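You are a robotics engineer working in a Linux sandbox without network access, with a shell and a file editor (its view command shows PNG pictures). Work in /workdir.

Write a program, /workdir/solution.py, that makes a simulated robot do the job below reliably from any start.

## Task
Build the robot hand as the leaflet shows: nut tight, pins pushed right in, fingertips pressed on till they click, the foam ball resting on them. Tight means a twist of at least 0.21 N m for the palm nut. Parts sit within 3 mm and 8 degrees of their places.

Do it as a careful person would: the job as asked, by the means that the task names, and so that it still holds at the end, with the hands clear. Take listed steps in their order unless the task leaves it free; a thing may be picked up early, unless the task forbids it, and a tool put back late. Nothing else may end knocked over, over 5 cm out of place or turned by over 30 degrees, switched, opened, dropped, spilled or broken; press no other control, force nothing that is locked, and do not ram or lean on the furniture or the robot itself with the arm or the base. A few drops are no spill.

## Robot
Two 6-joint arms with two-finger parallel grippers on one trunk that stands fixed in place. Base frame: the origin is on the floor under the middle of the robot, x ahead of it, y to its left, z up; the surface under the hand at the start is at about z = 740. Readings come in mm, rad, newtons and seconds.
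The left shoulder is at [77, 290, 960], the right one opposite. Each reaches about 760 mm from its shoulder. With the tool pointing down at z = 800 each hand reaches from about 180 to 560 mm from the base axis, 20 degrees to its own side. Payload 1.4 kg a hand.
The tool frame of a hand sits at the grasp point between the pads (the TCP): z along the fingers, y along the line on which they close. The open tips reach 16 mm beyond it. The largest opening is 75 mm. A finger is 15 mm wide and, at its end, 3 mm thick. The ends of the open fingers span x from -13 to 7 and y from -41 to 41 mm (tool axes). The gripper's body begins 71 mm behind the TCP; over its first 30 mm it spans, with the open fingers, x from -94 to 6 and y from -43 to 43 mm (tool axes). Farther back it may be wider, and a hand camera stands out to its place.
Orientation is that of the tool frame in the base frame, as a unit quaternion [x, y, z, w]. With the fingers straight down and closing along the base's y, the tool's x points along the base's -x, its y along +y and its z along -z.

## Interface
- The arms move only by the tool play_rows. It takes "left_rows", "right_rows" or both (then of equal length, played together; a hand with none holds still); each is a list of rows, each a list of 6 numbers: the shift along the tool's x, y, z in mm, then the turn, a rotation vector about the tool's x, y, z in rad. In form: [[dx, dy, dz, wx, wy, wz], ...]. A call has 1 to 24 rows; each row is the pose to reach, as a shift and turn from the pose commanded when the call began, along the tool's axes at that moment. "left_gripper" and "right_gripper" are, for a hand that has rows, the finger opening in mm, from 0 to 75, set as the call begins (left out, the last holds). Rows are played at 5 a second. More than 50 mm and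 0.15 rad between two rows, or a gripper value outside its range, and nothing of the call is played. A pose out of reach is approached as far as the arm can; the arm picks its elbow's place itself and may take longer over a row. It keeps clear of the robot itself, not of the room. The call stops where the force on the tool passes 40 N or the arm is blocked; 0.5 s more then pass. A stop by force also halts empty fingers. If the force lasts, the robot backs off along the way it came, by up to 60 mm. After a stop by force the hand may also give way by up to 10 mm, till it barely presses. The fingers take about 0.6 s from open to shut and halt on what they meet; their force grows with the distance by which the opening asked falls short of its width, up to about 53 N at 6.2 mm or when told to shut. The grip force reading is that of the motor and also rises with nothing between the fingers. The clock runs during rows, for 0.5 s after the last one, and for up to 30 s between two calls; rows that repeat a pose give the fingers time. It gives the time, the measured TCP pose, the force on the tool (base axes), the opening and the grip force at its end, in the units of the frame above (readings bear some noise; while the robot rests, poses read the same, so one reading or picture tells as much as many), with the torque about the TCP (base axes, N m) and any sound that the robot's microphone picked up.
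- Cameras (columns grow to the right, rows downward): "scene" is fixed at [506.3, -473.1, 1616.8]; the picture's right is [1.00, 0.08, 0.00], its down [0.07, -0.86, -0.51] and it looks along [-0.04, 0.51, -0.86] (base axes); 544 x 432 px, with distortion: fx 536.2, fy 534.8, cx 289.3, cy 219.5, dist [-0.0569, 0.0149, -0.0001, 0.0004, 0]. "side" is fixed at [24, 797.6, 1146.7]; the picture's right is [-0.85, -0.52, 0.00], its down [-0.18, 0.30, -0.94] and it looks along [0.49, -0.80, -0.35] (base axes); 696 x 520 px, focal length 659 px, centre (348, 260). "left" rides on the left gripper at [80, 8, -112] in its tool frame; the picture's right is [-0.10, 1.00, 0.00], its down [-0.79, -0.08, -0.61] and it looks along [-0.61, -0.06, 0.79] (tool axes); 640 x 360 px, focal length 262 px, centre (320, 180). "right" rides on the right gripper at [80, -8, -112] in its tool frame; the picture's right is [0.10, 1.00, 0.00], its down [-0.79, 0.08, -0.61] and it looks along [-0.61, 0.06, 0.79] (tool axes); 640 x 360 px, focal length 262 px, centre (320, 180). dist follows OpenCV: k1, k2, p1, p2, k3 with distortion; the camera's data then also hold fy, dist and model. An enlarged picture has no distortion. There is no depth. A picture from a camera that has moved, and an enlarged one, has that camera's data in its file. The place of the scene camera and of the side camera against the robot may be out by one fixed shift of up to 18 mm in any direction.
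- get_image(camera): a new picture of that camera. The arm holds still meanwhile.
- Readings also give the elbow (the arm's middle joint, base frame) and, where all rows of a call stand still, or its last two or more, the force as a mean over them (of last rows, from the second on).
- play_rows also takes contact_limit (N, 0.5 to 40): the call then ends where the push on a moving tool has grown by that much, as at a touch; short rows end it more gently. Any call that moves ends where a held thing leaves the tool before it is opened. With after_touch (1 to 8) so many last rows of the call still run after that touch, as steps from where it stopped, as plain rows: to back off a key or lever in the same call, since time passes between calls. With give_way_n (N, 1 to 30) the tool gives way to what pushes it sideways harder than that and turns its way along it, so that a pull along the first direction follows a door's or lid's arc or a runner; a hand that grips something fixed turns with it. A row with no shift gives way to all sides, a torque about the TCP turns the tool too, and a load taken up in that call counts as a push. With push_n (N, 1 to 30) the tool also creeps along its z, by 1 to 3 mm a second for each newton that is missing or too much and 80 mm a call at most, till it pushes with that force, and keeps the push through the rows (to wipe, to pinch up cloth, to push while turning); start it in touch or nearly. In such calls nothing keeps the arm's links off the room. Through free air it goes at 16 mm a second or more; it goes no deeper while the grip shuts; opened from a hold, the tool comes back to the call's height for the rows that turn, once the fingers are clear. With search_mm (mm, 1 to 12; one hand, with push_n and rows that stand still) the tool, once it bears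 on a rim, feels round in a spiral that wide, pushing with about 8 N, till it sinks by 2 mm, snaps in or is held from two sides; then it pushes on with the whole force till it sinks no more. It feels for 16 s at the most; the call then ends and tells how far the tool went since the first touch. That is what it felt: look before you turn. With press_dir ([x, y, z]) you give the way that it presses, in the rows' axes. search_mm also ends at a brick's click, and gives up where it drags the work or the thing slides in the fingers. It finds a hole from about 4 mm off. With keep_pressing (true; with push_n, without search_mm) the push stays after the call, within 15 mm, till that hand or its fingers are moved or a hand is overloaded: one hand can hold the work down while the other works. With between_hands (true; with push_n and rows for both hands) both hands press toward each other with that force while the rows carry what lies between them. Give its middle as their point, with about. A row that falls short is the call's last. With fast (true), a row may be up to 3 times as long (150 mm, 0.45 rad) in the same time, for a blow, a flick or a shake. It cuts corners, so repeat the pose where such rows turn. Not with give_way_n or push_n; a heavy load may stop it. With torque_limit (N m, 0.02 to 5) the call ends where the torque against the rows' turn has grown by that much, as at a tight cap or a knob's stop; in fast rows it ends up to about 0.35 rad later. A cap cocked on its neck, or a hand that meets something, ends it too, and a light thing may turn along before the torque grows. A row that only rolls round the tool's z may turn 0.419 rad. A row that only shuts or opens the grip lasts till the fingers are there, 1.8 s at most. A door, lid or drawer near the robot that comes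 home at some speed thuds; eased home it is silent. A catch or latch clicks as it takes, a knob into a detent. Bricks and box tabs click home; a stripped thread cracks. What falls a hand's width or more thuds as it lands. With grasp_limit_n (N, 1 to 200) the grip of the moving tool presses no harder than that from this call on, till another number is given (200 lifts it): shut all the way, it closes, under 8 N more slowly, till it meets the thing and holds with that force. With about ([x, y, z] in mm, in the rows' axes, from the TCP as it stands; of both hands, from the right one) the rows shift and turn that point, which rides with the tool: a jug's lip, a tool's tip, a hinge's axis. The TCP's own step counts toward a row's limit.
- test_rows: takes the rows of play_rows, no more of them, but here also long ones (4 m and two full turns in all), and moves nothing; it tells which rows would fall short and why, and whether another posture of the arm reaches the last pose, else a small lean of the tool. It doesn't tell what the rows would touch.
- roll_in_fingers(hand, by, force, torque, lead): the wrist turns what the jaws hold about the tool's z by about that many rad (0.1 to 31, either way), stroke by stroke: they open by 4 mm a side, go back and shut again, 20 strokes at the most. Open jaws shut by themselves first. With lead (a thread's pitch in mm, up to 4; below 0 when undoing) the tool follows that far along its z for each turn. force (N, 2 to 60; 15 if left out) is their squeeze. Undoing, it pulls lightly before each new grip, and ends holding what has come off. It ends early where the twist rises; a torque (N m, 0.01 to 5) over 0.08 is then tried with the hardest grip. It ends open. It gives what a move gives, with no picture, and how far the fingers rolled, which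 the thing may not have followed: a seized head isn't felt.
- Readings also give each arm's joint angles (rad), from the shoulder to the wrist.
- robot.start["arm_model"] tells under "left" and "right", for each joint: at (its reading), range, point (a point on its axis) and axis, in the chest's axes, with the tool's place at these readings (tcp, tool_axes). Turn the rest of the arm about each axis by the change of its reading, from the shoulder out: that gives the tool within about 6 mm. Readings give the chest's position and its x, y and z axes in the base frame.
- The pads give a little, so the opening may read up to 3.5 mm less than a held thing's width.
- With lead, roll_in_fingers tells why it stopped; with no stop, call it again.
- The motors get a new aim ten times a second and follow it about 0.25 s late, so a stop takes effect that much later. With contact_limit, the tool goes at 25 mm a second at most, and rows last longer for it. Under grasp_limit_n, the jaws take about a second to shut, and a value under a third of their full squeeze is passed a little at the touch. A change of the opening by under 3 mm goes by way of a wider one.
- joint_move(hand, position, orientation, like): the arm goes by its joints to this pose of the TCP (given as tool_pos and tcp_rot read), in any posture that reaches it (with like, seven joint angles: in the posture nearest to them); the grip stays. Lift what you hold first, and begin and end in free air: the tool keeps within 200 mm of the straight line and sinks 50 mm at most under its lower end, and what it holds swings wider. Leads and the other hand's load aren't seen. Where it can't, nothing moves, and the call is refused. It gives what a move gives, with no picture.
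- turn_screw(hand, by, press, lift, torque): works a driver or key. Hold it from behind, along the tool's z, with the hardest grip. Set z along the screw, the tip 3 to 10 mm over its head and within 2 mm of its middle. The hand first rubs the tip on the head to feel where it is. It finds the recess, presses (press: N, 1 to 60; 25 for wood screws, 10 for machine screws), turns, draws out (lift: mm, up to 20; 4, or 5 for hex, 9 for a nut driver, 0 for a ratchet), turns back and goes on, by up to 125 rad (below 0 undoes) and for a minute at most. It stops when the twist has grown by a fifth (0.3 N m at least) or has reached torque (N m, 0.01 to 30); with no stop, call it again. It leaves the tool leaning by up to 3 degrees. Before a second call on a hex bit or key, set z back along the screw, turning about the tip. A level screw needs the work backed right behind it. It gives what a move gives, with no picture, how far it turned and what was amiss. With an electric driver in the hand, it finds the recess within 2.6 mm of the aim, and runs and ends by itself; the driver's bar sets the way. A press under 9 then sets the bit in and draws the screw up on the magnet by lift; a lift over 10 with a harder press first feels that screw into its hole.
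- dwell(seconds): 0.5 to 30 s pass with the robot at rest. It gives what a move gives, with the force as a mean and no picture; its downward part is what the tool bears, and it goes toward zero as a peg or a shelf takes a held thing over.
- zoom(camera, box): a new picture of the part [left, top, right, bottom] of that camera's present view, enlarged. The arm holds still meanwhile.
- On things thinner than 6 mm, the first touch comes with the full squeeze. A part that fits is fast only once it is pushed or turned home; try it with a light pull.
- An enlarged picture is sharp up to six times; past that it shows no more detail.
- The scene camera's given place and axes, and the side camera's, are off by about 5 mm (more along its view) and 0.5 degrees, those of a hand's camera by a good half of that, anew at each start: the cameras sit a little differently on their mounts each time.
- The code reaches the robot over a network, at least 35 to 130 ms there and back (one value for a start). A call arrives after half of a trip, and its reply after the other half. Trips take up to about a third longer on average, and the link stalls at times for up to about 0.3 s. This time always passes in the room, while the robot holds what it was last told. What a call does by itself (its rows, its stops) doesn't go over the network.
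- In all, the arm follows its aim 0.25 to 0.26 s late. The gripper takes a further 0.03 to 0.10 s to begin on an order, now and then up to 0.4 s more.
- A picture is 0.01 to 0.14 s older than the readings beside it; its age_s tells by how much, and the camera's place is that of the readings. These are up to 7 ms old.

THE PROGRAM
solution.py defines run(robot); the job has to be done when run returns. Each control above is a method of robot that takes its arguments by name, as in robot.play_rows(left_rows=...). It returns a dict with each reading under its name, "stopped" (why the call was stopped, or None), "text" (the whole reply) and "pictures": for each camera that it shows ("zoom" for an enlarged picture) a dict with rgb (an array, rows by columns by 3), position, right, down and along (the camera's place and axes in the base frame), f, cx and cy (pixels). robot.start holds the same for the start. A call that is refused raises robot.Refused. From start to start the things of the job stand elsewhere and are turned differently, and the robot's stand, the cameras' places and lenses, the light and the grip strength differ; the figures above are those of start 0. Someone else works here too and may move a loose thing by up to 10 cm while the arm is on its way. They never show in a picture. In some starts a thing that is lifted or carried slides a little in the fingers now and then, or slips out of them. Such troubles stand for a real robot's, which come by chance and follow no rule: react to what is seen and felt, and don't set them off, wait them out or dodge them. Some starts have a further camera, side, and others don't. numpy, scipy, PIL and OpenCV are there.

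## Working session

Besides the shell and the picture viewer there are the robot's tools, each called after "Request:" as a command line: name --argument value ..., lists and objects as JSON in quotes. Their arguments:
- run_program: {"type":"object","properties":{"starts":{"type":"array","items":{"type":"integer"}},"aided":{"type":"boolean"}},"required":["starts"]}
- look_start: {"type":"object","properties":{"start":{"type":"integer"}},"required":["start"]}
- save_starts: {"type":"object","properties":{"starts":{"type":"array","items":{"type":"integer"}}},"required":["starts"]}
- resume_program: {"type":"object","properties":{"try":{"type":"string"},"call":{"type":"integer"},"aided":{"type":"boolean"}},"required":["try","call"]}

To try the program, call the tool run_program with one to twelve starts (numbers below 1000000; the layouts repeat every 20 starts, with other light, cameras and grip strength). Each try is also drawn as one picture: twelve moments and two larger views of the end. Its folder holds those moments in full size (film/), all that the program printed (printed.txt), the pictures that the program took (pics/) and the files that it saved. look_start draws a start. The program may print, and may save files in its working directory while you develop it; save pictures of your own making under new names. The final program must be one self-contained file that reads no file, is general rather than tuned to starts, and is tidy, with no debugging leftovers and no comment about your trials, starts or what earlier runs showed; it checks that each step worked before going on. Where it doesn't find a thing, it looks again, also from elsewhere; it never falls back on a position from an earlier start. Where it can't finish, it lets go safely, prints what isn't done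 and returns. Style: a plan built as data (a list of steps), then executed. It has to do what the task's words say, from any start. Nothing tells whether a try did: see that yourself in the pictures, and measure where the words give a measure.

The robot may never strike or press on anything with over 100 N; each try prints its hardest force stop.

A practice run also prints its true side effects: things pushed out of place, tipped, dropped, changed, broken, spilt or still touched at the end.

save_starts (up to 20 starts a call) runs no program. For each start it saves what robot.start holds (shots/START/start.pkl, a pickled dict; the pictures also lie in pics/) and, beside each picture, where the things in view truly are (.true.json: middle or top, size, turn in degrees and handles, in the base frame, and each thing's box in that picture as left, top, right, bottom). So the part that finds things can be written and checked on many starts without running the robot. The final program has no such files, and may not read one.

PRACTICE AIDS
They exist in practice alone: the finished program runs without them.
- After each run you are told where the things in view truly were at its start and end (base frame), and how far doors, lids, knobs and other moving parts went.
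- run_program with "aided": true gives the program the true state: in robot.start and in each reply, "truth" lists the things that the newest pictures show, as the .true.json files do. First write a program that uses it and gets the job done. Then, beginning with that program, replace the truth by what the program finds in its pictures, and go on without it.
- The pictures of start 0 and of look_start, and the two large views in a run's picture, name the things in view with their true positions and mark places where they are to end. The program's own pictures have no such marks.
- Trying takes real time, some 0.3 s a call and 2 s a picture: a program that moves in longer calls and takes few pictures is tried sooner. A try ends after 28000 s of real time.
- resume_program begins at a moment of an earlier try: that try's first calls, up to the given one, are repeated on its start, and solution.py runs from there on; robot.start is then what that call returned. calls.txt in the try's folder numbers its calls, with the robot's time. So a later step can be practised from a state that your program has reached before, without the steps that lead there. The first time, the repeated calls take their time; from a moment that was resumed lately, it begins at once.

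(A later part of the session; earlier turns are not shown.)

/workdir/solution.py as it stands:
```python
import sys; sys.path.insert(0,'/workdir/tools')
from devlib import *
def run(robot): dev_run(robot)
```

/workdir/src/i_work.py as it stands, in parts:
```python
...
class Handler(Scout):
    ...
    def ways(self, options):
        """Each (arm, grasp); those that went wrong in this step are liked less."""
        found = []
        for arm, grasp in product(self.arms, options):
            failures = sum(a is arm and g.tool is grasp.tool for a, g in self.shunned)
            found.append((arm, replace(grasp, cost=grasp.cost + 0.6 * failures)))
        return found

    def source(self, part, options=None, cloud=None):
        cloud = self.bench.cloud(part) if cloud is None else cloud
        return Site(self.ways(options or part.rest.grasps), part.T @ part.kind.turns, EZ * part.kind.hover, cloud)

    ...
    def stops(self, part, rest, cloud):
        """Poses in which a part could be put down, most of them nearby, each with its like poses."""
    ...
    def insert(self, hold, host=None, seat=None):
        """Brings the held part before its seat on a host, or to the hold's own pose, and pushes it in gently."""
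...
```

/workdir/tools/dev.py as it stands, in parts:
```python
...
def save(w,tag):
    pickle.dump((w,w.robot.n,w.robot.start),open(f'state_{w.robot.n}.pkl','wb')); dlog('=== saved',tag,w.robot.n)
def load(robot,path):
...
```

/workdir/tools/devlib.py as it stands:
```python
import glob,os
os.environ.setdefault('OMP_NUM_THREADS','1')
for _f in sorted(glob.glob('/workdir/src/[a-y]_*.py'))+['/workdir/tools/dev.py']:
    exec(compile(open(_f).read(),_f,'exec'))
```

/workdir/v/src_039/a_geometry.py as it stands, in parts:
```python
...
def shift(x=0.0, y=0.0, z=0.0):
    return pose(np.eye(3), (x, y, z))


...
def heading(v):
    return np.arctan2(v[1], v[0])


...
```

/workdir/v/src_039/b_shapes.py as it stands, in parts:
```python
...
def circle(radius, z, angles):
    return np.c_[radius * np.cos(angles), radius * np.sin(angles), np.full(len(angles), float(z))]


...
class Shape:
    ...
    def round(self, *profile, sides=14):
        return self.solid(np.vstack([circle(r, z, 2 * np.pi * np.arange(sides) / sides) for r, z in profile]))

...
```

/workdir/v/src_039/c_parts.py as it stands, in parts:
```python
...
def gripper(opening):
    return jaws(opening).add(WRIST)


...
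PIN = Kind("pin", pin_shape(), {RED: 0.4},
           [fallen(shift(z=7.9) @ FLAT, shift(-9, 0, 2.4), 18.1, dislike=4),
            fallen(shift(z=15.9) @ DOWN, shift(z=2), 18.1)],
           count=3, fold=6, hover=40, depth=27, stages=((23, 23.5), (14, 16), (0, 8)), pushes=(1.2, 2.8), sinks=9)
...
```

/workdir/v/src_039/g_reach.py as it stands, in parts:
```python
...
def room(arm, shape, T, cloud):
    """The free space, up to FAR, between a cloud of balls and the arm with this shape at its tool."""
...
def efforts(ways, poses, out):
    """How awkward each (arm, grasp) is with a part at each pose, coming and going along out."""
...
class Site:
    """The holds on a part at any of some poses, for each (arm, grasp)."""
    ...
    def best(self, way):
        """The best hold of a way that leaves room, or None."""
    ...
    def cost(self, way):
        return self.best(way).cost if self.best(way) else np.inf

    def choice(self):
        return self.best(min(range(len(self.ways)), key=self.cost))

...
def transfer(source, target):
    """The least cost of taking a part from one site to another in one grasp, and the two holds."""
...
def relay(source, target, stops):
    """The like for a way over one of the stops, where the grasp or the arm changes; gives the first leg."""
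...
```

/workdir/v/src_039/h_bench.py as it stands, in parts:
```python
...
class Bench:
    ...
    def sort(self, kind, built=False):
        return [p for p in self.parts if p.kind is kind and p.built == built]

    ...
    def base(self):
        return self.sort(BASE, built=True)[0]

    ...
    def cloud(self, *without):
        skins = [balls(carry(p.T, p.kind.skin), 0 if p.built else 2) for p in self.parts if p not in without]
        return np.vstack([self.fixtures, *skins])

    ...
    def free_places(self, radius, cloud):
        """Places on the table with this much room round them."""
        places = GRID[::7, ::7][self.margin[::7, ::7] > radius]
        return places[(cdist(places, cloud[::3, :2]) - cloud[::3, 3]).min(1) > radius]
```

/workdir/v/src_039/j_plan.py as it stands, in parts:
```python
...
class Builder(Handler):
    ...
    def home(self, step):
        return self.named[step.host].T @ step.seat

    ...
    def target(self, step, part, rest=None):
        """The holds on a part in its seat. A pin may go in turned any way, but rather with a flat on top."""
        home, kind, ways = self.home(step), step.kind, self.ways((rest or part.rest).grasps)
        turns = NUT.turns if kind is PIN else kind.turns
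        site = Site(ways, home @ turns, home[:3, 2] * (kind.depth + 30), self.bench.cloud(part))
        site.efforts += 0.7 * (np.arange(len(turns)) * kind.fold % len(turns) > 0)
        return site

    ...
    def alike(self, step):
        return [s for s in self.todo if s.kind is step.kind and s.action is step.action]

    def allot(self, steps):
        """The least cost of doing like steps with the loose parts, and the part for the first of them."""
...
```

```bash
cd /workdir && cat src/[a-y]_*.py > solution.py; grep -n "=== saved" runs/043_start142/dev.txt | tail -5; awk '/after push the first pin/{f=1} f' runs/043_start142/dev.txt | cut -c1-230 | head -90
```

```text
443:=== saved after put the third finger on the palm plate t=944 cpu=86 646
488:=== saved after put the first pin on the palm plate t=1027 cpu=94 706
493:=== saved after push the first pin right in t=1057 cpu=95 720
540:=== saved after put the second pin on the palm plate t=1173 cpu=106 802
545:=== saved after push the second pin right in t=1191 cpu=107 813
=== saved after push the first pin right in t=1057 cpu=95 720
  fit 350 c727 t=1078 r pin s=0.72 n=147 d=[-0.2 -0.  -1.6] r=[-0.4 -1.3  0.7] z=5.3 tilt=[-57.3   1.1]
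    settle r within 3 calls 1 gap 2.1 lead [0 0 0 0 0 0]
  fit 351 c729 t=1079 r pin s=0.73 n=139 d=[0.2 0.2 0.7] r=[ 0.  -0.   0.2] z=6.0 tilt=[-57.3   0.9]
    settle r within 1.2 calls 1 gap 1.2 lead [0 0 0 0 0 0]
  pick pin r lean 11 open 38 cost 0.09 w=17.0 at [388.9 -75.2]
  fit 352 c737 t=1088 r pin* s=0.65 n=111 d=[0.6 0.4 0.1] r=[-0.8  0.3  0.2] z=44.1 tilt=[-49.6 -28.6]
  fit 353 c737 t=1088 r pin* s=0.65 n=110 d=[0.3 0.3 0.5] r=[-0.8  0.9  0.2] z=44.5 tilt=[-49.6 -28.6]
    settle r within 2 calls 1 gap 0.9 lead [0 0 0 0 0 0]
  put_down r lean 11 open 38 cost 0.07 at [365.8 -78. ] yaw 30
  fit 354 c749 t=1113 l pin s=0.01 n=174 d=[ 0.4  0.8 -0.1] r=[ 0.  -0.1  1.1] z=7.8 tilt=[-49.1 -29.6]
!!! setback the pin is not where it was sight < reach_for < seize < pick < g < fetch < mount < work
  fit 355 c763 t=1132 l pin s=0.55 n=170 d=[ 0.1 -0.7 -0.2] r=[-0.4  0.3 -0.2] z=6.6 tilt=[-56.5  -9.8]
    settle l within 3 calls 2 gap 1.1 lead [ 1  5 -2 -1 -2 -4]
  fit 356 c766 t=1134 l pin s=0.51 n=170 d=[0.7 0.8 0.1] r=[-0.2  0.2  0.4] z=6.7 tilt=[-56.4 -10.2]
    settle l within 1.2 calls 2 gap 0.7 lead [-1  7  0 -2 -1 -2]
  pick pin l lean -11 open 38 cost 0.37 w=17.2 at [ 400.8 -126.9]
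  fit 357 c776 t=1145 l pin* s=0.61 n=147 d=[ 0.4  0.7 -0.2] r=[-0.4  1.1 -0.5] z=89.7 tilt=[-28.5 -49.7]
  fit 358 c776 t=1145 l pin* s=0.61 n=147 d=[ 0.4  0.7 -0.2] r=[-0.4  1.1 -0.5] z=89.7 tilt=[-28.5 -49.7]
  fit 359 c777 t=1145 l wrist base+6 s=0.62 n=829 d=[0.5 0.2 1.4] r=[ 0.  -0.1 -0.6] z=1.4 tilt=[-0.1 -0. ]
    settle l within 1.5 calls 3 gap 1.5 lead [  0  -3 -12   7   8  -3]
  fit 360 c781 t=1148 l pin* s=0.64 n=148 d=[0.2 0.2 0.7] r=[ 0.   0.1 -0.1] z=94.8 tilt=[-28.6 -49.7]
  fit 361 c781 t=1148 l pin* s=0.64 n=148 d=[0.2 0.2 0.8] r=[ 0.   0.1 -0.1] z=94.9 tilt=[-28.6 -49.7]
  fit 362 c782 t=1148 l palm plate+6 s=0.61 n=356 d=[-0.4 -0.3  0.2] r=[0.2 0.2 0. ] z=73.6 tilt=[-0.1 -0. ]
    settle l within 0.8 calls 4 gap 0.9 lead [ -4  -3 -11   4   7 -11]
  press c788 aim 23 True at 20.5 side=[ 0.5 -0.3 -1.5] push 1.2 F=[-2.2, 2.4, -1.6]
  press c790 aim 14 True at 11.3 side=[ 0.8 -0.4 -1.3] push 1.2 F=[0.8, -1.8, -0.9]
  press c792 aim 0 True at -1.9 side=[ 0.2 -0.1 -1.2] push 1.2 F=[-0.6, -0.4, -1.8]
  fit 363 c794 t=1161 l pin* s=0.00 n=0 d=[0. 0. 0.] r=[0. 0. 0.] z=93.5 tilt=[-28.4 -49.8]
  insert l lean -10 open 38 cost 0.64 load=[1.4 2.4 0. ] F=[-1.7, -3.6, -1.5]
  fit 364 c802 t=1173 l wrist base+6 s=0.61 n=829 d=[-0.5 -0.5 -0. ] r=[0.3 0.  0.1] z=-0.0 tilt=[ 0.  -0.3]
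  fit 365 c802 t=1173 l pin s=0.59 n=97 d=[-0.1  0.5  0.2] r=[ 2.3 -1.4  2.5] z=93.1 tilt=[-26. -51.]
  fit 366 c802 t=1173 l pin s=0.58 n=94 d=[0.7 2.1 0.6] r=[ 3.8 -1.7  2.8] z=93.3 tilt=[-25.8 -51. ]
  fit 367 c802 t=1173 l pin s=0.58 n=96 d=[1.5 3.5 1.2] r=[ 5.7 -1.4  2.9] z=93.7 tilt=[-25.7 -50.9]
  fit 368 c802 t=1173 l pin s=0.22 n=107 d=[-0.1 -0.2  0. ] r=[0.7 1.7 0.4] z=93.2 tilt=[-28. -50.]
  fit 369 c802 t=1173 l pin s=0.19 n=110 d=[0.2 0.1 0.1] r=[ 1.   1.8 -0.9] z=93.2 tilt=[-29.  -49.4]
  fit 370 c802 t=1173 l pin s=0.14 n=116 d=[-0.1 -1.   0.1] r=[ 1.2  1.5 -2. ] z=93.2 tilt=[-30.  -48.8]
  fit 371 c802 t=1173 l pin s=0.11 n=122 d=[ 0.2 -0.9  0.1] r=[ 1.2  1.1 -3.4] z=93.2 tilt=[-31.2 -48. ]
  fit 372 c802 t=1173 l pin s=0.19 n=129 d=[-0.7 -2.9  0.6] r=[ 4.4 -2.5  0.1] z=93.2 tilt=[-28.1 -49.6]
  fit 373 c802 t=1173 l pin s=0.21 n=124 d=[ 0.3 -1.2  0.8] r=[ 4.2 -2.2  0. ] z=93.4 tilt=[-28.2 -49.6]
  fit 374 c802 t=1173 l pin s=0.20 n=126 d=[1.1 0.4 0.8] r=[ 3.8 -1.9 -0.2] z=93.5 tilt=[-28.4 -49.6]
  fit 375 c802 t=1173 l pin s=0.20 n=127 d=[2.  2.  0.9] r=[ 3.3 -1.6 -0.4] z=93.6 tilt=[-28.6 -49.5]
  fit 376 c802 t=1173 l pin s=0.06 n=142 d=[ 0.3 -0.9  0.3] r=[ 1.  -0.5 -1.9] z=93.3 tilt=[-30.  -48.8]
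  fit 377 c802 t=1173 l pin s=0.06 n=145 d=[1.  0.3 0.3] r=[ 0.5 -0.2 -2.1] z=93.3 tilt=[-30.2 -48.7]
  fit 378 c802 t=1173 l pin s=0.06 n=147 d=[0.8 0.1 0.3] r=[ 0.8 -0.4 -1.8] z=93.3 tilt=[-29.9 -48.9]
  fit 379 c802 t=1173 l pin s=0.08 n=148 d=[2.7 3.3 0.6] r=[ 1.4 -0.7 -1.6] z=93.5 tilt=[-29.6 -49. ]
  inspect pin -0.35
=== saved after put the second pin on the palm plate t=1173 cpu=106 802
  fit 380 c805 t=1178 l wrist base+7 s=0.81 n=186 d=[-0.1 -1.3 -1. ] r=[-0.1 -0.3 -0.5] z=-1.0 tilt=[-0.3  0.1]
    settle l within 3 calls 1 gap 1.6 lead [0 0 0 0 0 0]
  fit 381 c807 t=1179 l wrist base+7 s=0.73 n=469 d=[-0.2 -0.2  0.1] r=[-0.1 -0.   0.2] z=0.1 tilt=[-0.   0.1]
    settle l within 1.2 calls 2 gap 0.4 lead [  2   8 -10   4   1  -1]
=== saved after push the second pin right in t=1191 cpu=107 813
  fit 382 c817 t=1200 l pin s=0.15 n=173 d=[-10.6  -6.2   0.7] r=[-0.6  0.9 -2.2] z=9.0 tilt=[-47.9 -31.4]
!!! setback the pin is not where it was sight < reach_for < drag < unblock < fetch < mount < work
   call 820 play_rows stopped in row 8 (left hand): the force on the tool passed its limit at 41 N (the readings are from after the stop); the commanded pose is now the measured one {}
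!!! setback the left arm stopped in row 8 (left hand): the force on the tool passed its limit at 41 N (the readings are from after the stop); the commanded pose is now the measured one play < follow < glide < back_off < recover < 
   call 823 play_rows stopped in row 2 (left hand): the force on the tool passed its limit at 50 N (the readings are from after the stop); the commanded pose is now the measured one {}
!!! setback the left arm stopped in row 2 (left hand): the force on the tool passed its limit at 50 N (the readings are from after the stop); the commanded pose is now the measured one play < sweep < fly < travel < reach_for < dra
   call 826 play_rows stopped in row 2 (left hand): the force on the tool passed its limit at 52 N (the readings are from after the stop); the commanded pose is now the measured one {}
!!! setback the left arm stopped in row 2 (left hand): the force on the tool passed its limit at 52 N (the readings are from after the stop); the commanded pose is now the measured one play < sweep < fly < travel < reach_for < dra
   call 829 play_rows stopped in row 2 (left hand): the force on the tool passed its limit at 48 N (the readings are from after the stop); the commanded pose is now the measured one {}
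!!! setback the left arm stopped in row 2 (left hand): the force on the tool passed its limit at 48 N (the readings are from after the stop); the commanded pose is now the measured one play < sweep < fly < travel < reach_for < dra
   call 832 play_rows stopped in row 2 (left hand): the force on the tool passed its limit at 49 N (the readings are from after the stop); the commanded pose is now the measured one {}
!!! setback the left arm stopped in row 2 (left hand): the force on the tool passed its limit at 49 N (the readings are from after the stop); the commanded pose is now the measured one play < sweep < fly < travel < reach_for < dra
   call 835 play_rows stopped in row 2 (left hand): the force on the tool passed its limit at 52 N (the readings are from after the stop); the commanded pose is now the measured one {}
!!! setback the left arm stopped in row 2 (left hand): the force on the tool passed its limit at 52 N (the readings are from after the stop); the commanded pose is now the measured one play < sweep < fly < travel < reach_for < dra
   call 836 play_rows stopped in row 7 (left hand): the held thing left the tool; the commanded pose is now the measured one {'heard': 'thud'}
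```

View /workdir/runs/043_start142/film.png

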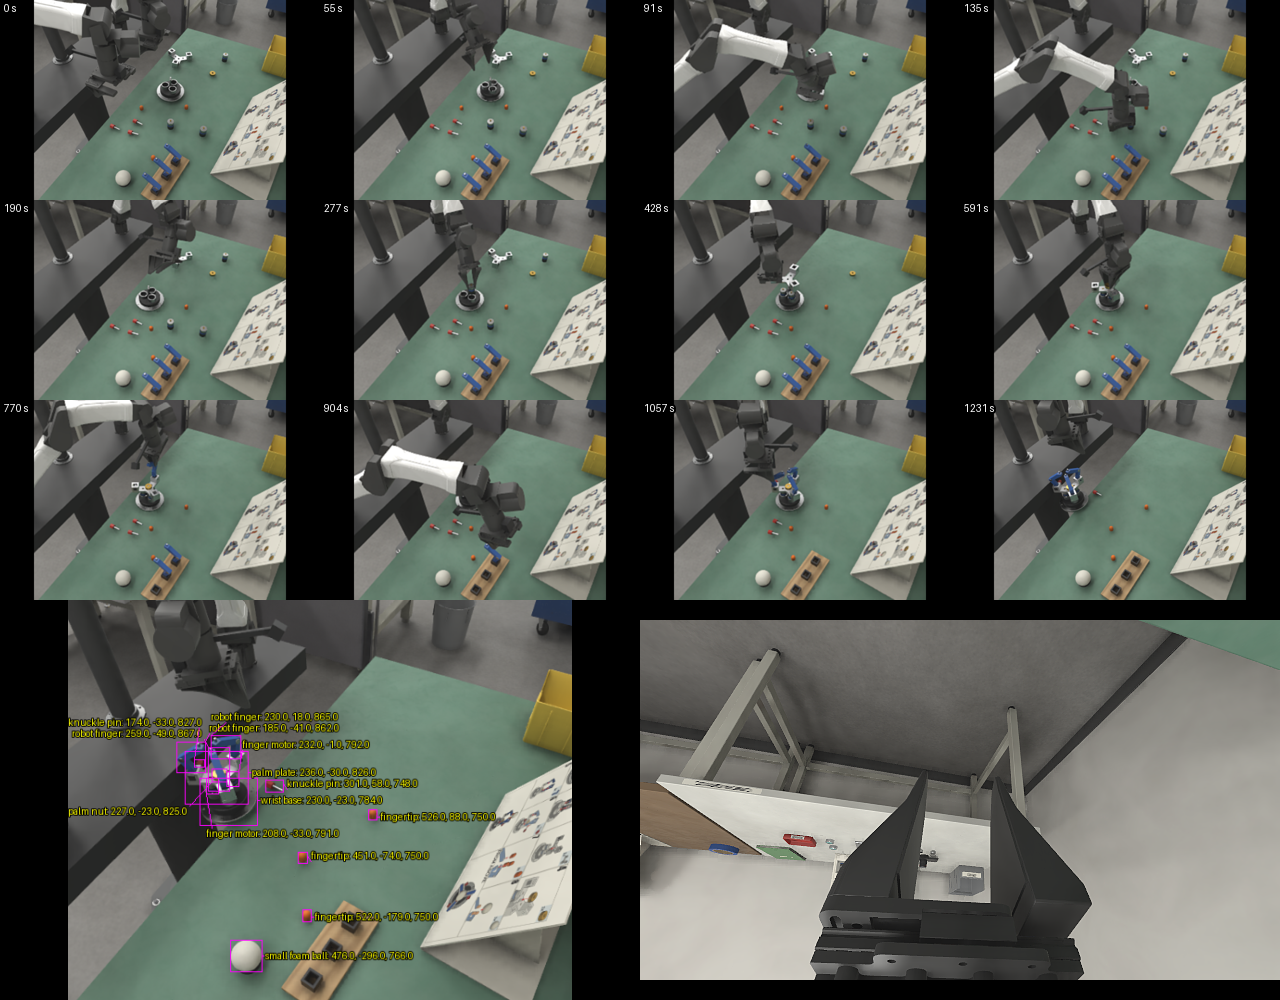

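```bash
cd /workdir && python3 tools/rep.py 043_start142 left 809 822; P=runs/043_start142/fit; python3 tools/mont.py /tmp/o.png 2 0.6 $P/{354,355,380,382}.jpg; cat src/g_reach.py
```

```text
809 play_rows 1181.3 [409.1, 16.8, 846.0] [-0.5, 0.4, -0.3] [-0.05, 0.02, -0.01] 75.0
810 play_rows 1186.9 [409.9, 17.8, 845.7] [-0.4, 0.4, -1.2] [-0.15, 0.07, 0.02] 46.0
811 play_rows 1188.1 [410.6, 18.4, 846.0] [1.1, -0.7, 0.9] [-0.03, 0.16, -0.03] 46.0
812 play_rows 1189.0 [410.1, 18.9, 844.6] [1.3, -0.2, 0.3] [-0.02, 0.03, 0.0] 75.0
813 play_rows 1190.8 [408.6, 19.7, 905.6] [-1.1, 0.3, -1.1] [0.0, -0.03, 0.01] 75.0
814 play_rows 1193.3 [411.3, 22.7, 907.9] [1.5, -1.0, 0.8] [0.05, 0.03, -0.01] 12.7
815 play_rows 1198.9 [285.6, 1.3, 898.3] [-6.7, 3.0, 32.4] [-0.11, -0.07, 0.4] 13.3
816 play_rows 1199.6 [285.6, 2.2, 897.9] [-6.8, 2.2, 31.5] [-0.09, -0.09, 0.38] 13.3
817 zoom
818 play_rows 1201.1 [286.8, 2.2, 904.3] [-1.5, -0.8, 11.3] [-0.11, -0.14, 0.22] 13.3
819 play_rows 1201.9 [286.8, 2.2, 904.3] [-2.6, -1.2, 11.2] [-0.15, -0.08, 0.23] 13.3
820 play_rows 1204.2 [285.3, 4.7, 907.1] [0.5, 0.3, 3.5] [-0.08, -0.05, 0.1] 13.3 stopped in row 8 (left hand): the force on the tool passed its limit at 41 N (the readings
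821 play_rows 1206.3 [285.4, 4.2, 907.0] [-0.8, 0.0, 2.7] [-0.11, -0.08, 0.13] 13.3
822 play_rows 1208.3 [284.5, 3.6, 897.3] [-5.1, 2.7, 34.4] [-0.05, -0.09, 0.39] 13.3


# ---------------------------------------------------------------- reach, room and routes

FAR = 30.0
BOARD = np.array([80, 0, -15])


def room(arm, shape, T, cloud):
    """The free space, up to FAR, between a cloud of balls and the arm with this shape at its tool."""
    cloud = np.vstack([cloud, arm.neighbour])
    local, points = carry(inv(T), cloud[:, :3]), shape.points()
    pad = FAR + cloud[:, 3:]
    near = ((local > points.min(0) - pad) & (local < points.max(0) + pad)).all(1)
    free = (shape.distance(local[near]) - cloud[near, 3] - 4 * (local[near, 2] < -60)).min() if near.any() else FAR
    links = arm.chain.links(arm.rough_joints(T))
    read = links[-1] @ arm.chain.tool
    elbow, knuckle, hinge = (carry(T @ inv(read) @ links[j], arm.chain.points[j]) for j in (2, 3, 4))
    motor, high = hinge + 0.75 * (hinge - carry(T, arm.chain.wrist)), cloud[cloud[:, 2] > TABLE + 70]
    for bone in (elbow - knuckle, motor - knuckle):
        along = np.clip((high[:, :3] - knuckle) @ bone / (bone @ bone), 0, 1)
        apart = np.linalg.norm(high[:, :3] - knuckle - np.outer(along, bone), axis=1)
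        free = min(free, (apart - high[:, 3]).min() - 48)
    above = carry(T, points[points[:, 2] < -40])[:, 2].min() - TABLE
    before = (carry(read, points) - arm.chain.points[0] - BOARD)[:, ::2].max(1).min() - 20
    return min(FAR, free, above, before)


@dataclass
class Hold:
    """An arm that has a part, at one of its like poses, in a grasp."""
    arm: Arm
    grasp: Grasp
    T: np.ndarray
    opening: float
    hover: float
    cost: float


def efforts(ways, poses, out):
    """How awkward each (arm, grasp) is with a part at each pose, coming and going along out."""
    table = []
    for arm, grasp in ways:
        tools = poses @ grasp.tool
        q = arm.rough_joints(tools)
        above = (tools[..., 2, :3] @ WRIST.points().T).min(-1) + tools[..., 2, 3] > TABLE + 2
        tools[..., :3, 3] += out
        slack = np.minimum(arm.chain.slack(q), arm.slack(tools))
        bend = ((q - (arm.chain.low + arm.chain.high) / 2)[..., 4:] ** 2) @ (0.2, 0.03)
        square = np.abs((tools[..., :3, 1] * unit(out)).sum(-1)) < 0.2
        cost = grasp.cost / 2 + 8 * np.maximum(0.25 - slack, 0) ** 2 + bend
        table.append(np.where((square | grasp.skew) & above & (slack > 0.05), cost, np.inf))
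    return np.array(table)


class Site:
    """The holds on a part at any of some poses, for each (arm, grasp)."""

    def __init__(self, ways, poses, out, cloud):
        self.ways, self.poses, self.out, self.cloud = ways, poses, out, cloud
        self.efforts, self.known = efforts(ways, poses, out), {}

    def best(self, way):
        """The best hold of a way that leaves room, or None."""
        if way not in self.known:
            self.known[way] = None
            for k in np.argsort(self.efforts[way])[:48]:
                if self.efforts[way, k] < self.cost(way):
                    self._try(way, k)
        return self.known[way]

    def cost(self, way):
        return self.best(way).cost if self.best(way) else np.inf

    def choice(self):
        return self.best(min(range(len(self.ways)), key=self.cost))

    def _try(self, way, k):
        arm, grasp = self.ways[way]
        for play, penalty in ((20, 0), (9, 0.15)):
            shape, free = gripper(grasp.width + play).add(jaws(grasp.width)), FAR
            for share, rise, sway in ((0, 0, 0), (1, 0, 6), (0.25, 0, 0), (0.55, 0, 0), (1, 35, 6), (1, 80, 6)):
                if free > 1:
                    T = shift(*self.out * share + EZ * rise) @ self.poses[k] @ grasp.tool
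                    free = min(free, room(arm, shape, T, self.cloud) - sway)
            cost = self.efforts[way, k] + penalty + 0.03 * max(7 - free, 0) ** 2
            if free > 1 and cost < self.cost(way):
                self.known[way] = Hold(arm, grasp, self.poses[k], grasp.width + play, self.out[2], cost)
            if free > 5:
                break


def transfer(source, target):
    """The least cost of taking a part from one site to another in one grasp, and the two holds."""
    bounds = source.efforts.min(1) + target.efforts.min(1)
    found = np.inf, None, None
    for way in np.argsort(bounds):
        if bounds[way] < found[0] and source.best(way) and source.cost(way) + target.cost(way) < found[0]:
            found = source.cost(way) + target.cost(way), source.best(way), target.best(way)
    return found


def toll(poses, *ends):
    """The cost of carrying a part between each pose and the ends."""
    return sum(0.001 * np.linalg.norm((poses - T)[..., :2, 3], axis=-1) for T in ends)


def relay(source, target, stops):
    """The like for a way over one of the stops, where the grasp or the arm changes; gives the first leg."""
    between = efforts(source.ways, stops, source.out).min(2)
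    bounds = sum((between.T + [site.cost(way) for way in range(len(site.ways))]).min(1) for site in (source, target))
    ends = source.poses[0], target.poses[0]
    tolls = toll(stops[:, 0], *ends) - toll(*ends)
    found, bounds = (np.inf, None, None), bounds + tolls
    for tries, k in enumerate(np.argsort(bounds)[:300]):
        if bounds[k] + 0.02 * tries >= found[0]:
            break
        stop = Site(source.ways, stops[k], source.out, source.cloud)
        first, take, leave = transfer(source, stop)
        found = min(found, (first + transfer(stop, target)[0] + tolls[k], take, leave), key=lambda leg: leg[0])
    return found


def paced(arm, stops, step):
    """Rows of joint angles through the stops, gentle at both ends."""
    fine = np.vstack([np.linspace(a, b, 8, endpoint=False) for a, b in zip(stops, stops[1:])] + [stops[-1]])
    poses = [arm.chain.forward(q) for q in fine]
    marks = np.cumsum([0] + [max(np.divide(gap(a, b), (step, 0.14))) + 1e-6 for a, b in zip(poses, poses[1:])])
    speeds = np.r_[0.4, 0.8, np.ones(max(0, int(marks[-1] - 1.5))), 0.8, 0.4, 0.1]
    wanted = np.cumsum(speeds) / speeds.sum() * marks[-1]
    return np.array([np.interp(wanted, marks, angles) for angles in fine.T]).T


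def route(arm, goal, shape, cloud):
    """A path of joint angles to goal that keeps clear: straight, or higher and nearer to the arm's foot.

    A held part is kept low over the table for as long as there is room.
    """
    ends = [arm.goal, goal]
    end_room = [room(arm, shape, T, cloud) for T in ends]

    def raised(T, rise, draw):
        inward = np.r_[unit(arm.chain.foot - T[:2, 3]), 0]
        moved = shift(*inward * min(draw, max(np.linalg.norm(arm.chain.foot - T[:2, 3]) - 250, 0)) + EZ * rise) @ T
        leaning = spun(moved, moved[:3, 3], np.cross(EZ, inward), range(0, 70, 4))
        return next((M for M in leaning if arm.slack(M) > min(0, arm.slack(T) - 0.01)), T)

    def shortfall(T):
        wanted = min(20, *(free - 1.5 + 0.1 * gap(T, end)[0] for free, end in zip(end_room, ends)))
        return max(0.0, wanted - room(arm, shape, T, cloud)) / max(wanted, 6)

    def ways():
        back, top = (ends[0] - goal)[:3, 3], max(T[2, 3] for T in ends)
        for rise, short in product((0, 30), (100, 150)):
            if arm.held and back[2] + rise < -30 and np.linalg.norm(back[:2]) > short:
                beside = shift(*unit(back[:2]) * short) @ goal
                yield raised(ends[0], rise, 0), raised(beside, back[2] + rise, 0), raised(beside, rise, 0)
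        for rise, draw in sorted(product((0, 40, 80, 130, 190), (0, -60, 70, 150)), key=lambda d: np.abs(d).sum()):
            up, down = ([raised(T, 0.7 * (top + rise - T[2, 3]), 0), raised(T, top + rise - T[2, 3], draw)]
                        for T in ends)
            yield *up, *down[::-1]

    tried = []
    for between in ways():
        if arm.slack(np.array(between)).min() < min(0, arm.slack(np.array(ends)).min() - 0.01):
            continue
        stops = [arm.joints(T) for T in (ends[0], *between, goal)]
        lack = max(shortfall(arm.true(q)) for q in paced(arm, stops, 18.0))
        tried.append((lack, stops))
        if lack == 0:
            break
    lack, stops = min(tried, key=lambda pair: pair[0])
    if lack > 0.9:
        raise Setback(f"no clear way for the {arm.side} arm")
    return paced(arm, stops, 10.0 if lack > 0.3 else arm.held.kind.pace if arm.held else 36.0)
```

View /tmp/o.png

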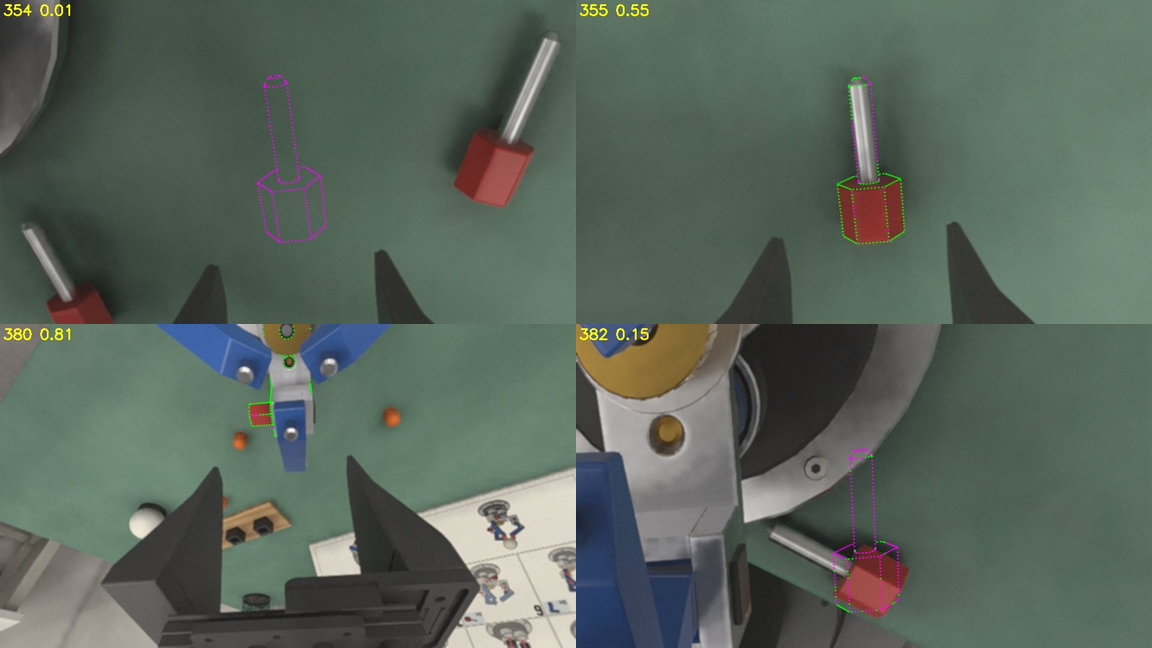

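```bash
cd /workdir && grep -E "=== saved|!!!|pick|put_down" runs/043_start141/dev.txt | cut -c1-150 | head -70; ls runs/043_start141/*.pkl | tr '\n' ' '
```

```text
=== saved after look over the table t=14 cpu=19 23
=== saved after take the arms' bearings t=104 cpu=24 69
=== saved after count the parts t=104 cpu=24 69
!!! setback the motor had to be dragged within reach drag < unblock < fetch < put_aside < set_base < work
  pick pin r lean -0 open 38 cost 0.04 w=17.1 at [381.7 -13.7]
  put_down r lean -0 open 38 cost 0.13 at [ 460.2 -114. ] yaw -150
  pick pin l lean 0 open 38 cost 0.00 w=17.1 at [330.7 -35.9]
  put_down l lean -0 open 38 cost 0.12 at [ 242.  -111.8] yaw -60
  pick pin r lean 1 open 38 cost 0.03 w=17.1 at [ 343.3 -109. ]
  put_down r lean -0 open 38 cost 0.16 at [ 368.  -248.2] yaw 60
  pick palm plate l lean 54 open 48 cost 0.56 w=27.8 at [663.1 318.6]
  put_down l lean 54 open 48 cost 1.57 at [707.  51.] yaw -120
!!! setback the motor had to be dragged within reach drag < unblock < fetch < put_aside < set_base < work
!!! setback the palm plate had to be dragged within reach drag < unblock < fetch < put_aside < set_base < work
!!! setback the palm plate had to be dragged within reach drag < unblock < fetch < put_aside < set_base < work
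!!! setback the palm plate had to be dragged within reach drag < unblock < fetch < put_aside < set_base < work
!!! setback the palm plate had to be dragged within reach drag < unblock < fetch < put_aside < set_base < work
  pick wrist base l lean 8 open 28 cost 0.01 w=7.8 at [453.5  87.8]
  put_down l lean 8 open 28 cost 0.01 at [350. -12.] yaw -73
=== saved after stand the wrist base within reach t=489 cpu=73 322
=== saved after take the arms' bearings there t=553 cpu=79 363
  pick motor r lean 33 open 46 cost 0.17 w=24.9 at [574.3 -10. ]
=== saved after put the first motor on the wrist base t=594 cpu=84 397
  pick motor l lean 53 open 46 cost 0.50 w=24.9 at [751.7 194.2]
  put_down l lean -36 open 46 cost 0.82 at [518. 177.] yaw 90
  pick motor l lean -0 open 46 cost 0.05 w=24.9 at [517.9 176.5]
=== saved after put the second motor on the wrist base t=680 cpu=88 456
  pick motor r lean 44 open 46 cost 0.30 w=25.2 at [586.3 -95.5]
=== saved after put the third motor on the wrist base t=734 cpu=92 496
  pick palm plate l lean 44 open 48 cost 0.32 w=27.8 at [618.1  85.4]
=== saved after put the palm plate on the wrist base t=790 cpu=95 539
  pick palm nut l lean 22 open 48 cost 0.07 w=26.7 at [586.2 185.1]
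=== saved after put the palm nut on the palm plate t=834 cpu=98 578
=== saved after tighten the palm nut t=1033 cpu=100 678
=== saved after number the sockets t=1033 cpu=103 678
  pick finger r lean 2 open 34 cost 0.01 w=13.3 at [ 456.2 -314. ]
=== saved after put the first finger on the palm plate t=1090 cpu=107 719
  pick finger r lean 13 open 34 cost 0.04 w=13.3 at [ 519.9 -210.4]
=== saved after put the second finger on the palm plate t=1132 cpu=110 756
  pick finger r lean 2 open 34 cost 0.01 w=13.3 at [ 487.7 -262.3]
=== saved after put the third finger on the palm plate t=1186 cpu=113 800
!!! setback no grasp takes the pin to its place fetch < mount < work
!!! setback no grasp takes the pin to its place fetch < mount < work
!!! setback no grasp takes the pin to its place fetch < mount < work
!!! setback no grasp takes the pin to its place fetch < mount < work
!!! setback no grasp takes the pin to its place fetch < mount < work
!!! setback no grasp takes the pin to its place fetch < mount < work
!!! setback no grasp takes the pin to its place fetch < mount < work
runs/043_start141/replies.pkl runs/043_start141/state_23.pkl runs/043_start141/state_322.pkl runs/043_start141/state_363.pkl runs/043_start141/state_397.pkl runs/043_start141/state_456.pkl runs/043_start141/state_496.pkl runs/043_start141/state_539.pkl runs/043_start141/state_578.pkl runs/043_start141/state_678.pkl runs/043_start141/state_69.pkl runs/043_start141/state_719.pkl runs/043_start141/state_756.pkl runs/043_start141/state_800.pkl 
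```

```bash
cd /workdir && cat > /tmp/a.py <<'E'
import sys; sys.path.insert(0,'/workdir/tools')
from devlib import *
np.set_printoptions(precision=2)
class R: start=None; Refused=Exception
os.chdir('/tmp')
w=load(R,'043_start141/state_800.pkl')
b=w.bench; print(b.base.T[:3,3],heading(b.base.T[:3,0])/DEG,b.board)
for a in w.arms: print(a.side,a.chain.foot,a.errors)
for s in [s for s in w.todo if s.kind is PIN][::2]:
    p=b.sort(PIN)[0]; t=w.target(s,p); H=w.home(s)
    print(s.text,H[:3,3],heading(H[:3,2])/DEG,t.choice() and t.choice().cost)
    for way,(arm,g) in enumerate(t.ways):
        if np.isfinite(t.efforts[way]).any():
            k=t.efforts[way].argmin(); T=t.poses[k]@g.tool
            if not t.choice(): print('  ',arm.side,way,round(g.cost,2),round(t.efforts[way].min(),2),T[:3,2],[round(room(arm,gripper(g.width+9),shift(*t.out*sh+EZ*r)@T,t.cloud),1) for sh,r in((0,0),(1,0),(1,35),(1,80))],[round(room(arm,gripper(g.width+9),shift(*t.out*sh+EZ*r)@T,t.cloud[:0]),1) for sh,r in((0,0),(1,0))])
E
python3 /tmp/a.py 2>&1 | sed 's/np.float64//g'; cat src/h_bench.py
```

```text
[348.17 -10.16 740.03] -73.8720572680022 [139.9   0.  904.2]
left [ 59.9 300. ] [ -0.02   0.01   0.    -0.02  -0.04   0.01   0.     0.02   0.     0.06   0.05   0.   -17.77  -4.83  -0.9    0.    -0.02   0.  ]
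right [  59.9 -300. ] [ 0.01 -0.01  0.01 -0.01  0.01  0.04  0.    0.02  0.01  0.06  0.02  0.   -9.27 -7.49 -2.53 -0.01 -0.02  0.  ]
put the first pin on the palm plate [346.88 -65.18 832.64] -164.93963514689196 0.47763510029561806
put the second pin on the palm plate [396.32  16.64 832.83] -44.9397945127444 0.3275850297213387
put the third pin on the palm plate [300.74  18.54 832.54] 75.06042499495031 0.6361423494319114


# ---------------------------------------------------------------- what lies on the table

GOOD, FOUND = 0.45, 0.33


@dataclass(eq=False)
class Part:
    kind: Kind
    T: np.ndarray
    built: bool = False

    @property
    def centre(self):
        return carry(self.T, self.kind.middle)

    @property
    def rest(self):
        return self.kind.rest(self.T)

    @property
    def rolls(self):
        return self.kind.fold > 3 and abs(self.T[2, 2]) < 0.5


def joined(parts):
    """One shape of several parts, in the frame of the first."""
    shape = Shape()
    for part in parts:
        shape.add(part.kind.shape, inv(parts[0].T) @ part.T)
    return shape


def balls(centres, radius):
    return np.c_[centres, np.full(len(centres), float(radius))]


def inland(mask):
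    """How far each cell lies inside a mask."""
    return CELL * cv2.distanceTransform(np.uint8(mask), cv2.DIST_L2, 5)


def enclosed(mask):
    cells = np.uint8(mask)
    return cv2.fillConvexPoly(cells, cv2.convexHull(cv2.findNonZero(cells)), 1) > 0 if mask.any() else mask


def largest(mask):
    labels = cv2.connectedComponents(np.uint8(mask))[1]
    return mask & (labels == np.bincount(labels[mask], minlength=1).argmax())


class Bench:
    """Keeps the places of the parts, of the free table and of the things round them."""

    def __init__(self, arms):
        self.parts, self.margin = [], np.zeros(GRID.shape[:2])
        feet = np.array([arm.chain.points[0] for arm in arms])
        self.area = np.linalg.norm(GRID[:, :, None] - feet[:, :2], axis=3).min(2) < 830
        self.board = feet.mean(0) + BOARD
        board = self.board + corners((-80, -30), np.arange(-380, 381, 20), (-30, -85))
        self.fixtures = np.vstack([balls(board, 30), *(balls(feet + EZ * rise, 56) for rise in (10, 60, 110))])

    def sort(self, kind, built=False):
        return [p for p in self.parts if p.kind is kind and p.built == built]

    def missing(self, kind):
        return kind.count - sum(p.kind is kind for p in self.parts)

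    @property
    def base(self):
        return self.sort(BASE, built=True)[0]

    @property
    def built(self):
        return [p for p in self.parts if p.built]

    @property
    def body(self):
        """The wrist base and the parts that sit on it without play."""
        return [p for kind in (BASE, MOTOR, PLATE, NUT, PIN) for p in self.sort(kind, built=True)]

    def extent(self):
        """The middle and the radius of what is built."""
        top = joined([self.base, *self.built]).points()[:, 2].max()
        return carry(self.base.T, EZ * 0.45 * top), np.hypot(55, 0.45 * top)

    def move(self, part, T):
        """Gives a part a new pose; what is built together moves together."""
        change = from_row(to_row(T @ inv(part.T)))
        for other in self.built if part.built else [part]:
            other.T = change @ other.T

    def cloud(self, *without):
        skins = [balls(carry(p.T, p.kind.skin), 0 if p.built else 2) for p in self.parts if p not in without]
        return np.vstack([self.fixtures, *skins])

    def screens(self, view, centre, radius, *without):
        """The shapes of the parts that may stand before a ball of this radius."""
        sight = unit(view.T[:3, 3] - centre)
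        found = []
        for part in self.parts:
            apart = part.centre - centre - max((part.centre - centre) @ sight, 0) * sight
            if np.linalg.norm(apart) < radius + part.kind.radius:
                found += holders(part.kind, part.T)
                if part not in without:
                    found.append(Shape().add(part.kind.shape, part.T, 1.5 if part.kind is FINGER and part.built else 0))
        return found

    def measure(self, arm, view, parts, prior, reach=2.5, guesses=None):
        """Fits some parts as one body to a view from a hand; gives the pose of the first."""
        if parts[0].kind is FINGER:
            view = view.only((view.colours == BLUE) | shadow(view, TIP.shape, prior.T @ PEG @ shift(z=-5)))
        shape = joined(parts)
        points = carry(prior.T, shape.points())
        radius = np.linalg.norm(points - points.mean(0), axis=1).max()
        screens = [*self.screens(view, points.mean(0), radius, *parts), Shape().add(jaws(arm.width), arm.T)]
        fits = [refine(view, shape, prior, screens)]
        if reach > 2.5:
            grain = 0.5 + radius / 100
            starts = slide(view, shape, guesses or [prior.T], screens, reach, grain, level=parts[0] is not arm.held)
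            fits += [refine(view, shape, prior, screens, start, 3 * grain) for start in starts[:2 + len(starts) // 8]]
        return max(fits, key=lambda fit: fit.merit - 0.05 * gap(fit.T, prior.T)[0])

    def discover(self, view, kinds, tumbled=False):
        """Looks all over a view for the parts that are missing; tells whether all are found."""
        for part in self.parts:
            view.colours[shadow(view, part.kind.shape, part.T, 3)] = KNOWN
        for kind in kinds:
            while self.missing(kind):
                screens = [Shape().add(p.kind.shape, p.T) for p in self.parts if p.kind.radius > 24]
                fit = find(view, kind, kind.rests if tumbled else kind.rests[:1], self.area, screens)
                if fit.score < FOUND:
                    break
                view.colours[shadow(view, kind.shape, fit.T, 1)] = KNOWN
                part = Part(kind, fit.T, kind is BASE)
                if all(np.linalg.norm(p.centre - part.centre) > 15 for p in self.sort(kind)):
                    self.parts.append(part)
        return not any(map(self.missing, kinds))

    def rediscover(self, view):
        """Looks all over a view for what is built."""
        shape = joined([self.base, *(p for p in self.built if p.kind is not BASE)])
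        whole = replace(BASE, shape=shape, fold=1, gloss=0.25)
        fit = find(view, whole, whole.rests, self.area)
        if fit.score > FOUND:
            self.move(self.base, fit.T)
        return fit.score > FOUND

    def chart(self, view):
        """Maps the free table, the leaflet that leans back on it and the yellow bin."""
        for part in self.parts:
            view.colours[shadow(view, part.kind.shape, part.T, 4)] = DARK if part.kind in (FINGER, BALL) else GREEN

        def patches(colour, size):
            cells = np.uint8(from_above(view, view.colours == colour, TABLE) > 0.5)
            cells = cv2.morphologyEx(cells, cv2.MORPH_CLOSE, np.ones((size, size)))
            return cv2.morphologyEx(cells, cv2.MORPH_OPEN, np.ones((size + 4, size + 4))) > 0

        free = largest(patches(GREEN, 3))
        covered = (inland(enclosed(free)) > 15) & ~free & (np.linalg.norm(GRID, axis=2) > 520)
        leaflet = largest(patches(LIGHT, 9) & covered) * np.minimum(1.9 * inland(~free), 340)
        columns = np.dstack([GRID, np.maximum(leaflet, patches(BRASS, 9) * 130)])[::4, ::4].reshape(-1, 3)
        stacks = [(x, y, TABLE + z) for x, y, high in columns for z in np.arange(high, max(high - 50, 0), -14)]
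        self.fixtures = np.vstack([self.fixtures, balls(np.reshape(stacks, (-1, 3)), 7)])
        self.margin, self.area = inland(free), self.area & (free | ~enclosed(leaflet > 0))

    def free_places(self, radius, cloud):
        """Places on the table with this much room round them."""
        places = GRID[::7, ::7][self.margin[::7, ::7] > radius]
        return places[(cdist(places, cloud[::3, :2]) - cloud[::3, 3]).min(1) > radius]
```

```bash
cd /workdir && cat > /tmp/a.py <<'E'
import sys; sys.path.insert(0,'/workdir/tools')
from devlib import *
np.set_printoptions(precision=2)
class R: start=None; Refused=Exception
os.chdir('/tmp')
w=load(R,'043_start141/state_800.pkl')
b=w.bench; s=w.todo[0]
print('allot',w.allot(w.alike(s))[1].centre)
for p in b.sort(PIN):
    src,t=w.source(p),w.target(s,p)
    st=w.stops(p,p.rest,src.cloud)
    print(p.centre,src.choice().cost,transfer(src,t)[0],relay(src,t,st)[0],st.shape)
print([(t.ways[k][0].side,k,round(t.ways[k][1].cost,2),round(t.cost(k),2)) for k in range(len(t.ways)) if t.best(k)])
pl=b.free_places(PIN.radius+22,src.cloud); print(len(pl),PIN.radius)
im=np.uint8(np.dstack([np.clip(b.margin*4,0,120)]*3)); im=cv2.resize(im,None,fx=1,fy=1)
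def px(p): return (int((p[1]-GRID[0,0,1])/CELL),int((p[0]-GRID[0,0,0])/CELL)) if GRID[1,0,0]!=GRID[0,0,0] else (int((p[0]-GRID[0,0,0])/CELL),int((p[1]-GRID[0,0,1])/CELL))
for c in src.cloud[::2]: cv2.circle(im,px(c),1,(255,0,0),-1)
for c in pl: cv2.circle(im,px(c),1,(0,255,0),-1)
for c in st[:,0,:2,3]: cv2.circle(im,px(c),1,(255,255,0),-1)
Image.fromarray(im).save('/tmp/o.png'); print(GRID.shape,GRID[0,0],GRID[-1,-1],CELL)
between = efforts(src.ways, st, src.out).min(2)
bounds = [(between.T + [site.cost(way) for way in range(len(site.ways))]).min(1) for site in (src, t)]
print([np.isfinite(x).sum() for x in bounds], np.isfinite(sum(bounds)).sum())
for k in np.argsort(sum(bounds))[:12]:
    stop = Site(src.ways, st[k], src.out, src.cloud); print(st[k,0,:2,3],round(heading(st[k,0,:3,2])/DEG),transfer(src,stop)[0],transfer(stop,t)[0])
E
python3 /tmp/a.py 2>&1 | sed 's/np.float64//g'; grep -n "^PIN" -A4 src/c_parts.py
```

```text
allot [ 371.41 -244.22  747.9 ]
[ 455.37 -116.21  747.9 ] 0.0005071146356967782 inf 1.0680290150899305 (1176, 6, 4, 4)
[ 245.48 -117.42  747.9 ] 0.00011287508034990557 inf 1.1141531341281172 (1188, 6, 4, 4)
[ 371.41 -244.22  747.9 ] 0.020854095941178496 inf inf (1176, 6, 4, 4)
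[('left', 10, (0.0), (0.48)), ('left', 16, (0.07), (0.65))]
555 23.56153857454984
(270, 450, 2) [ 140. -600.] [947. 747.] 3.0
[np.int64(376), np.int64(44)] 17
[ 302.85 -119.97] -150 inf 1.1849008095357063
[ 305.02 -122.15] -120 0.7361532744708212 inf
[ 218.05 -201.  ] 180 0.32634429770499884 inf
[ 218.05 -180.  ] 180 0.3292955769634693 inf
[ 197.05 -201.  ] 180 inf inf
[ 218.85 -182.97] -150 inf inf
[470.85   6.03] -150 inf inf
[ 218.05 -222.  ] 180 0.3237047519391111 inf
[ 302.05 -117.  ] 180 inf 1.0700307177619701
[ 197.05 -222.  ] 180 inf inf
[455.    66.05] -90 inf inf
[452.02  66.85] -120 inf inf
213:PIN = Kind("pin", pin_shape(), {RED: 0.4},
214-           [fallen(shift(z=7.9) @ FLAT, shift(-9, 0, 2.4), 18.1, dislike=4),
215-            fallen(shift(z=15.9) @ DOWN, shift(z=2), 18.1)],
216-           count=3, fold=6, hover=40, depth=27, stages=((23, 23.5), (14, 16), (0, 8)), pushes=(1.2, 2.8), sinks=9)
217-TIP = Kind("fingertip", Shape().lathe((8, 0), (8, 12.3)).globe(8, 12.3).rings((8, 0)), {ORANGE: 0.6},
```

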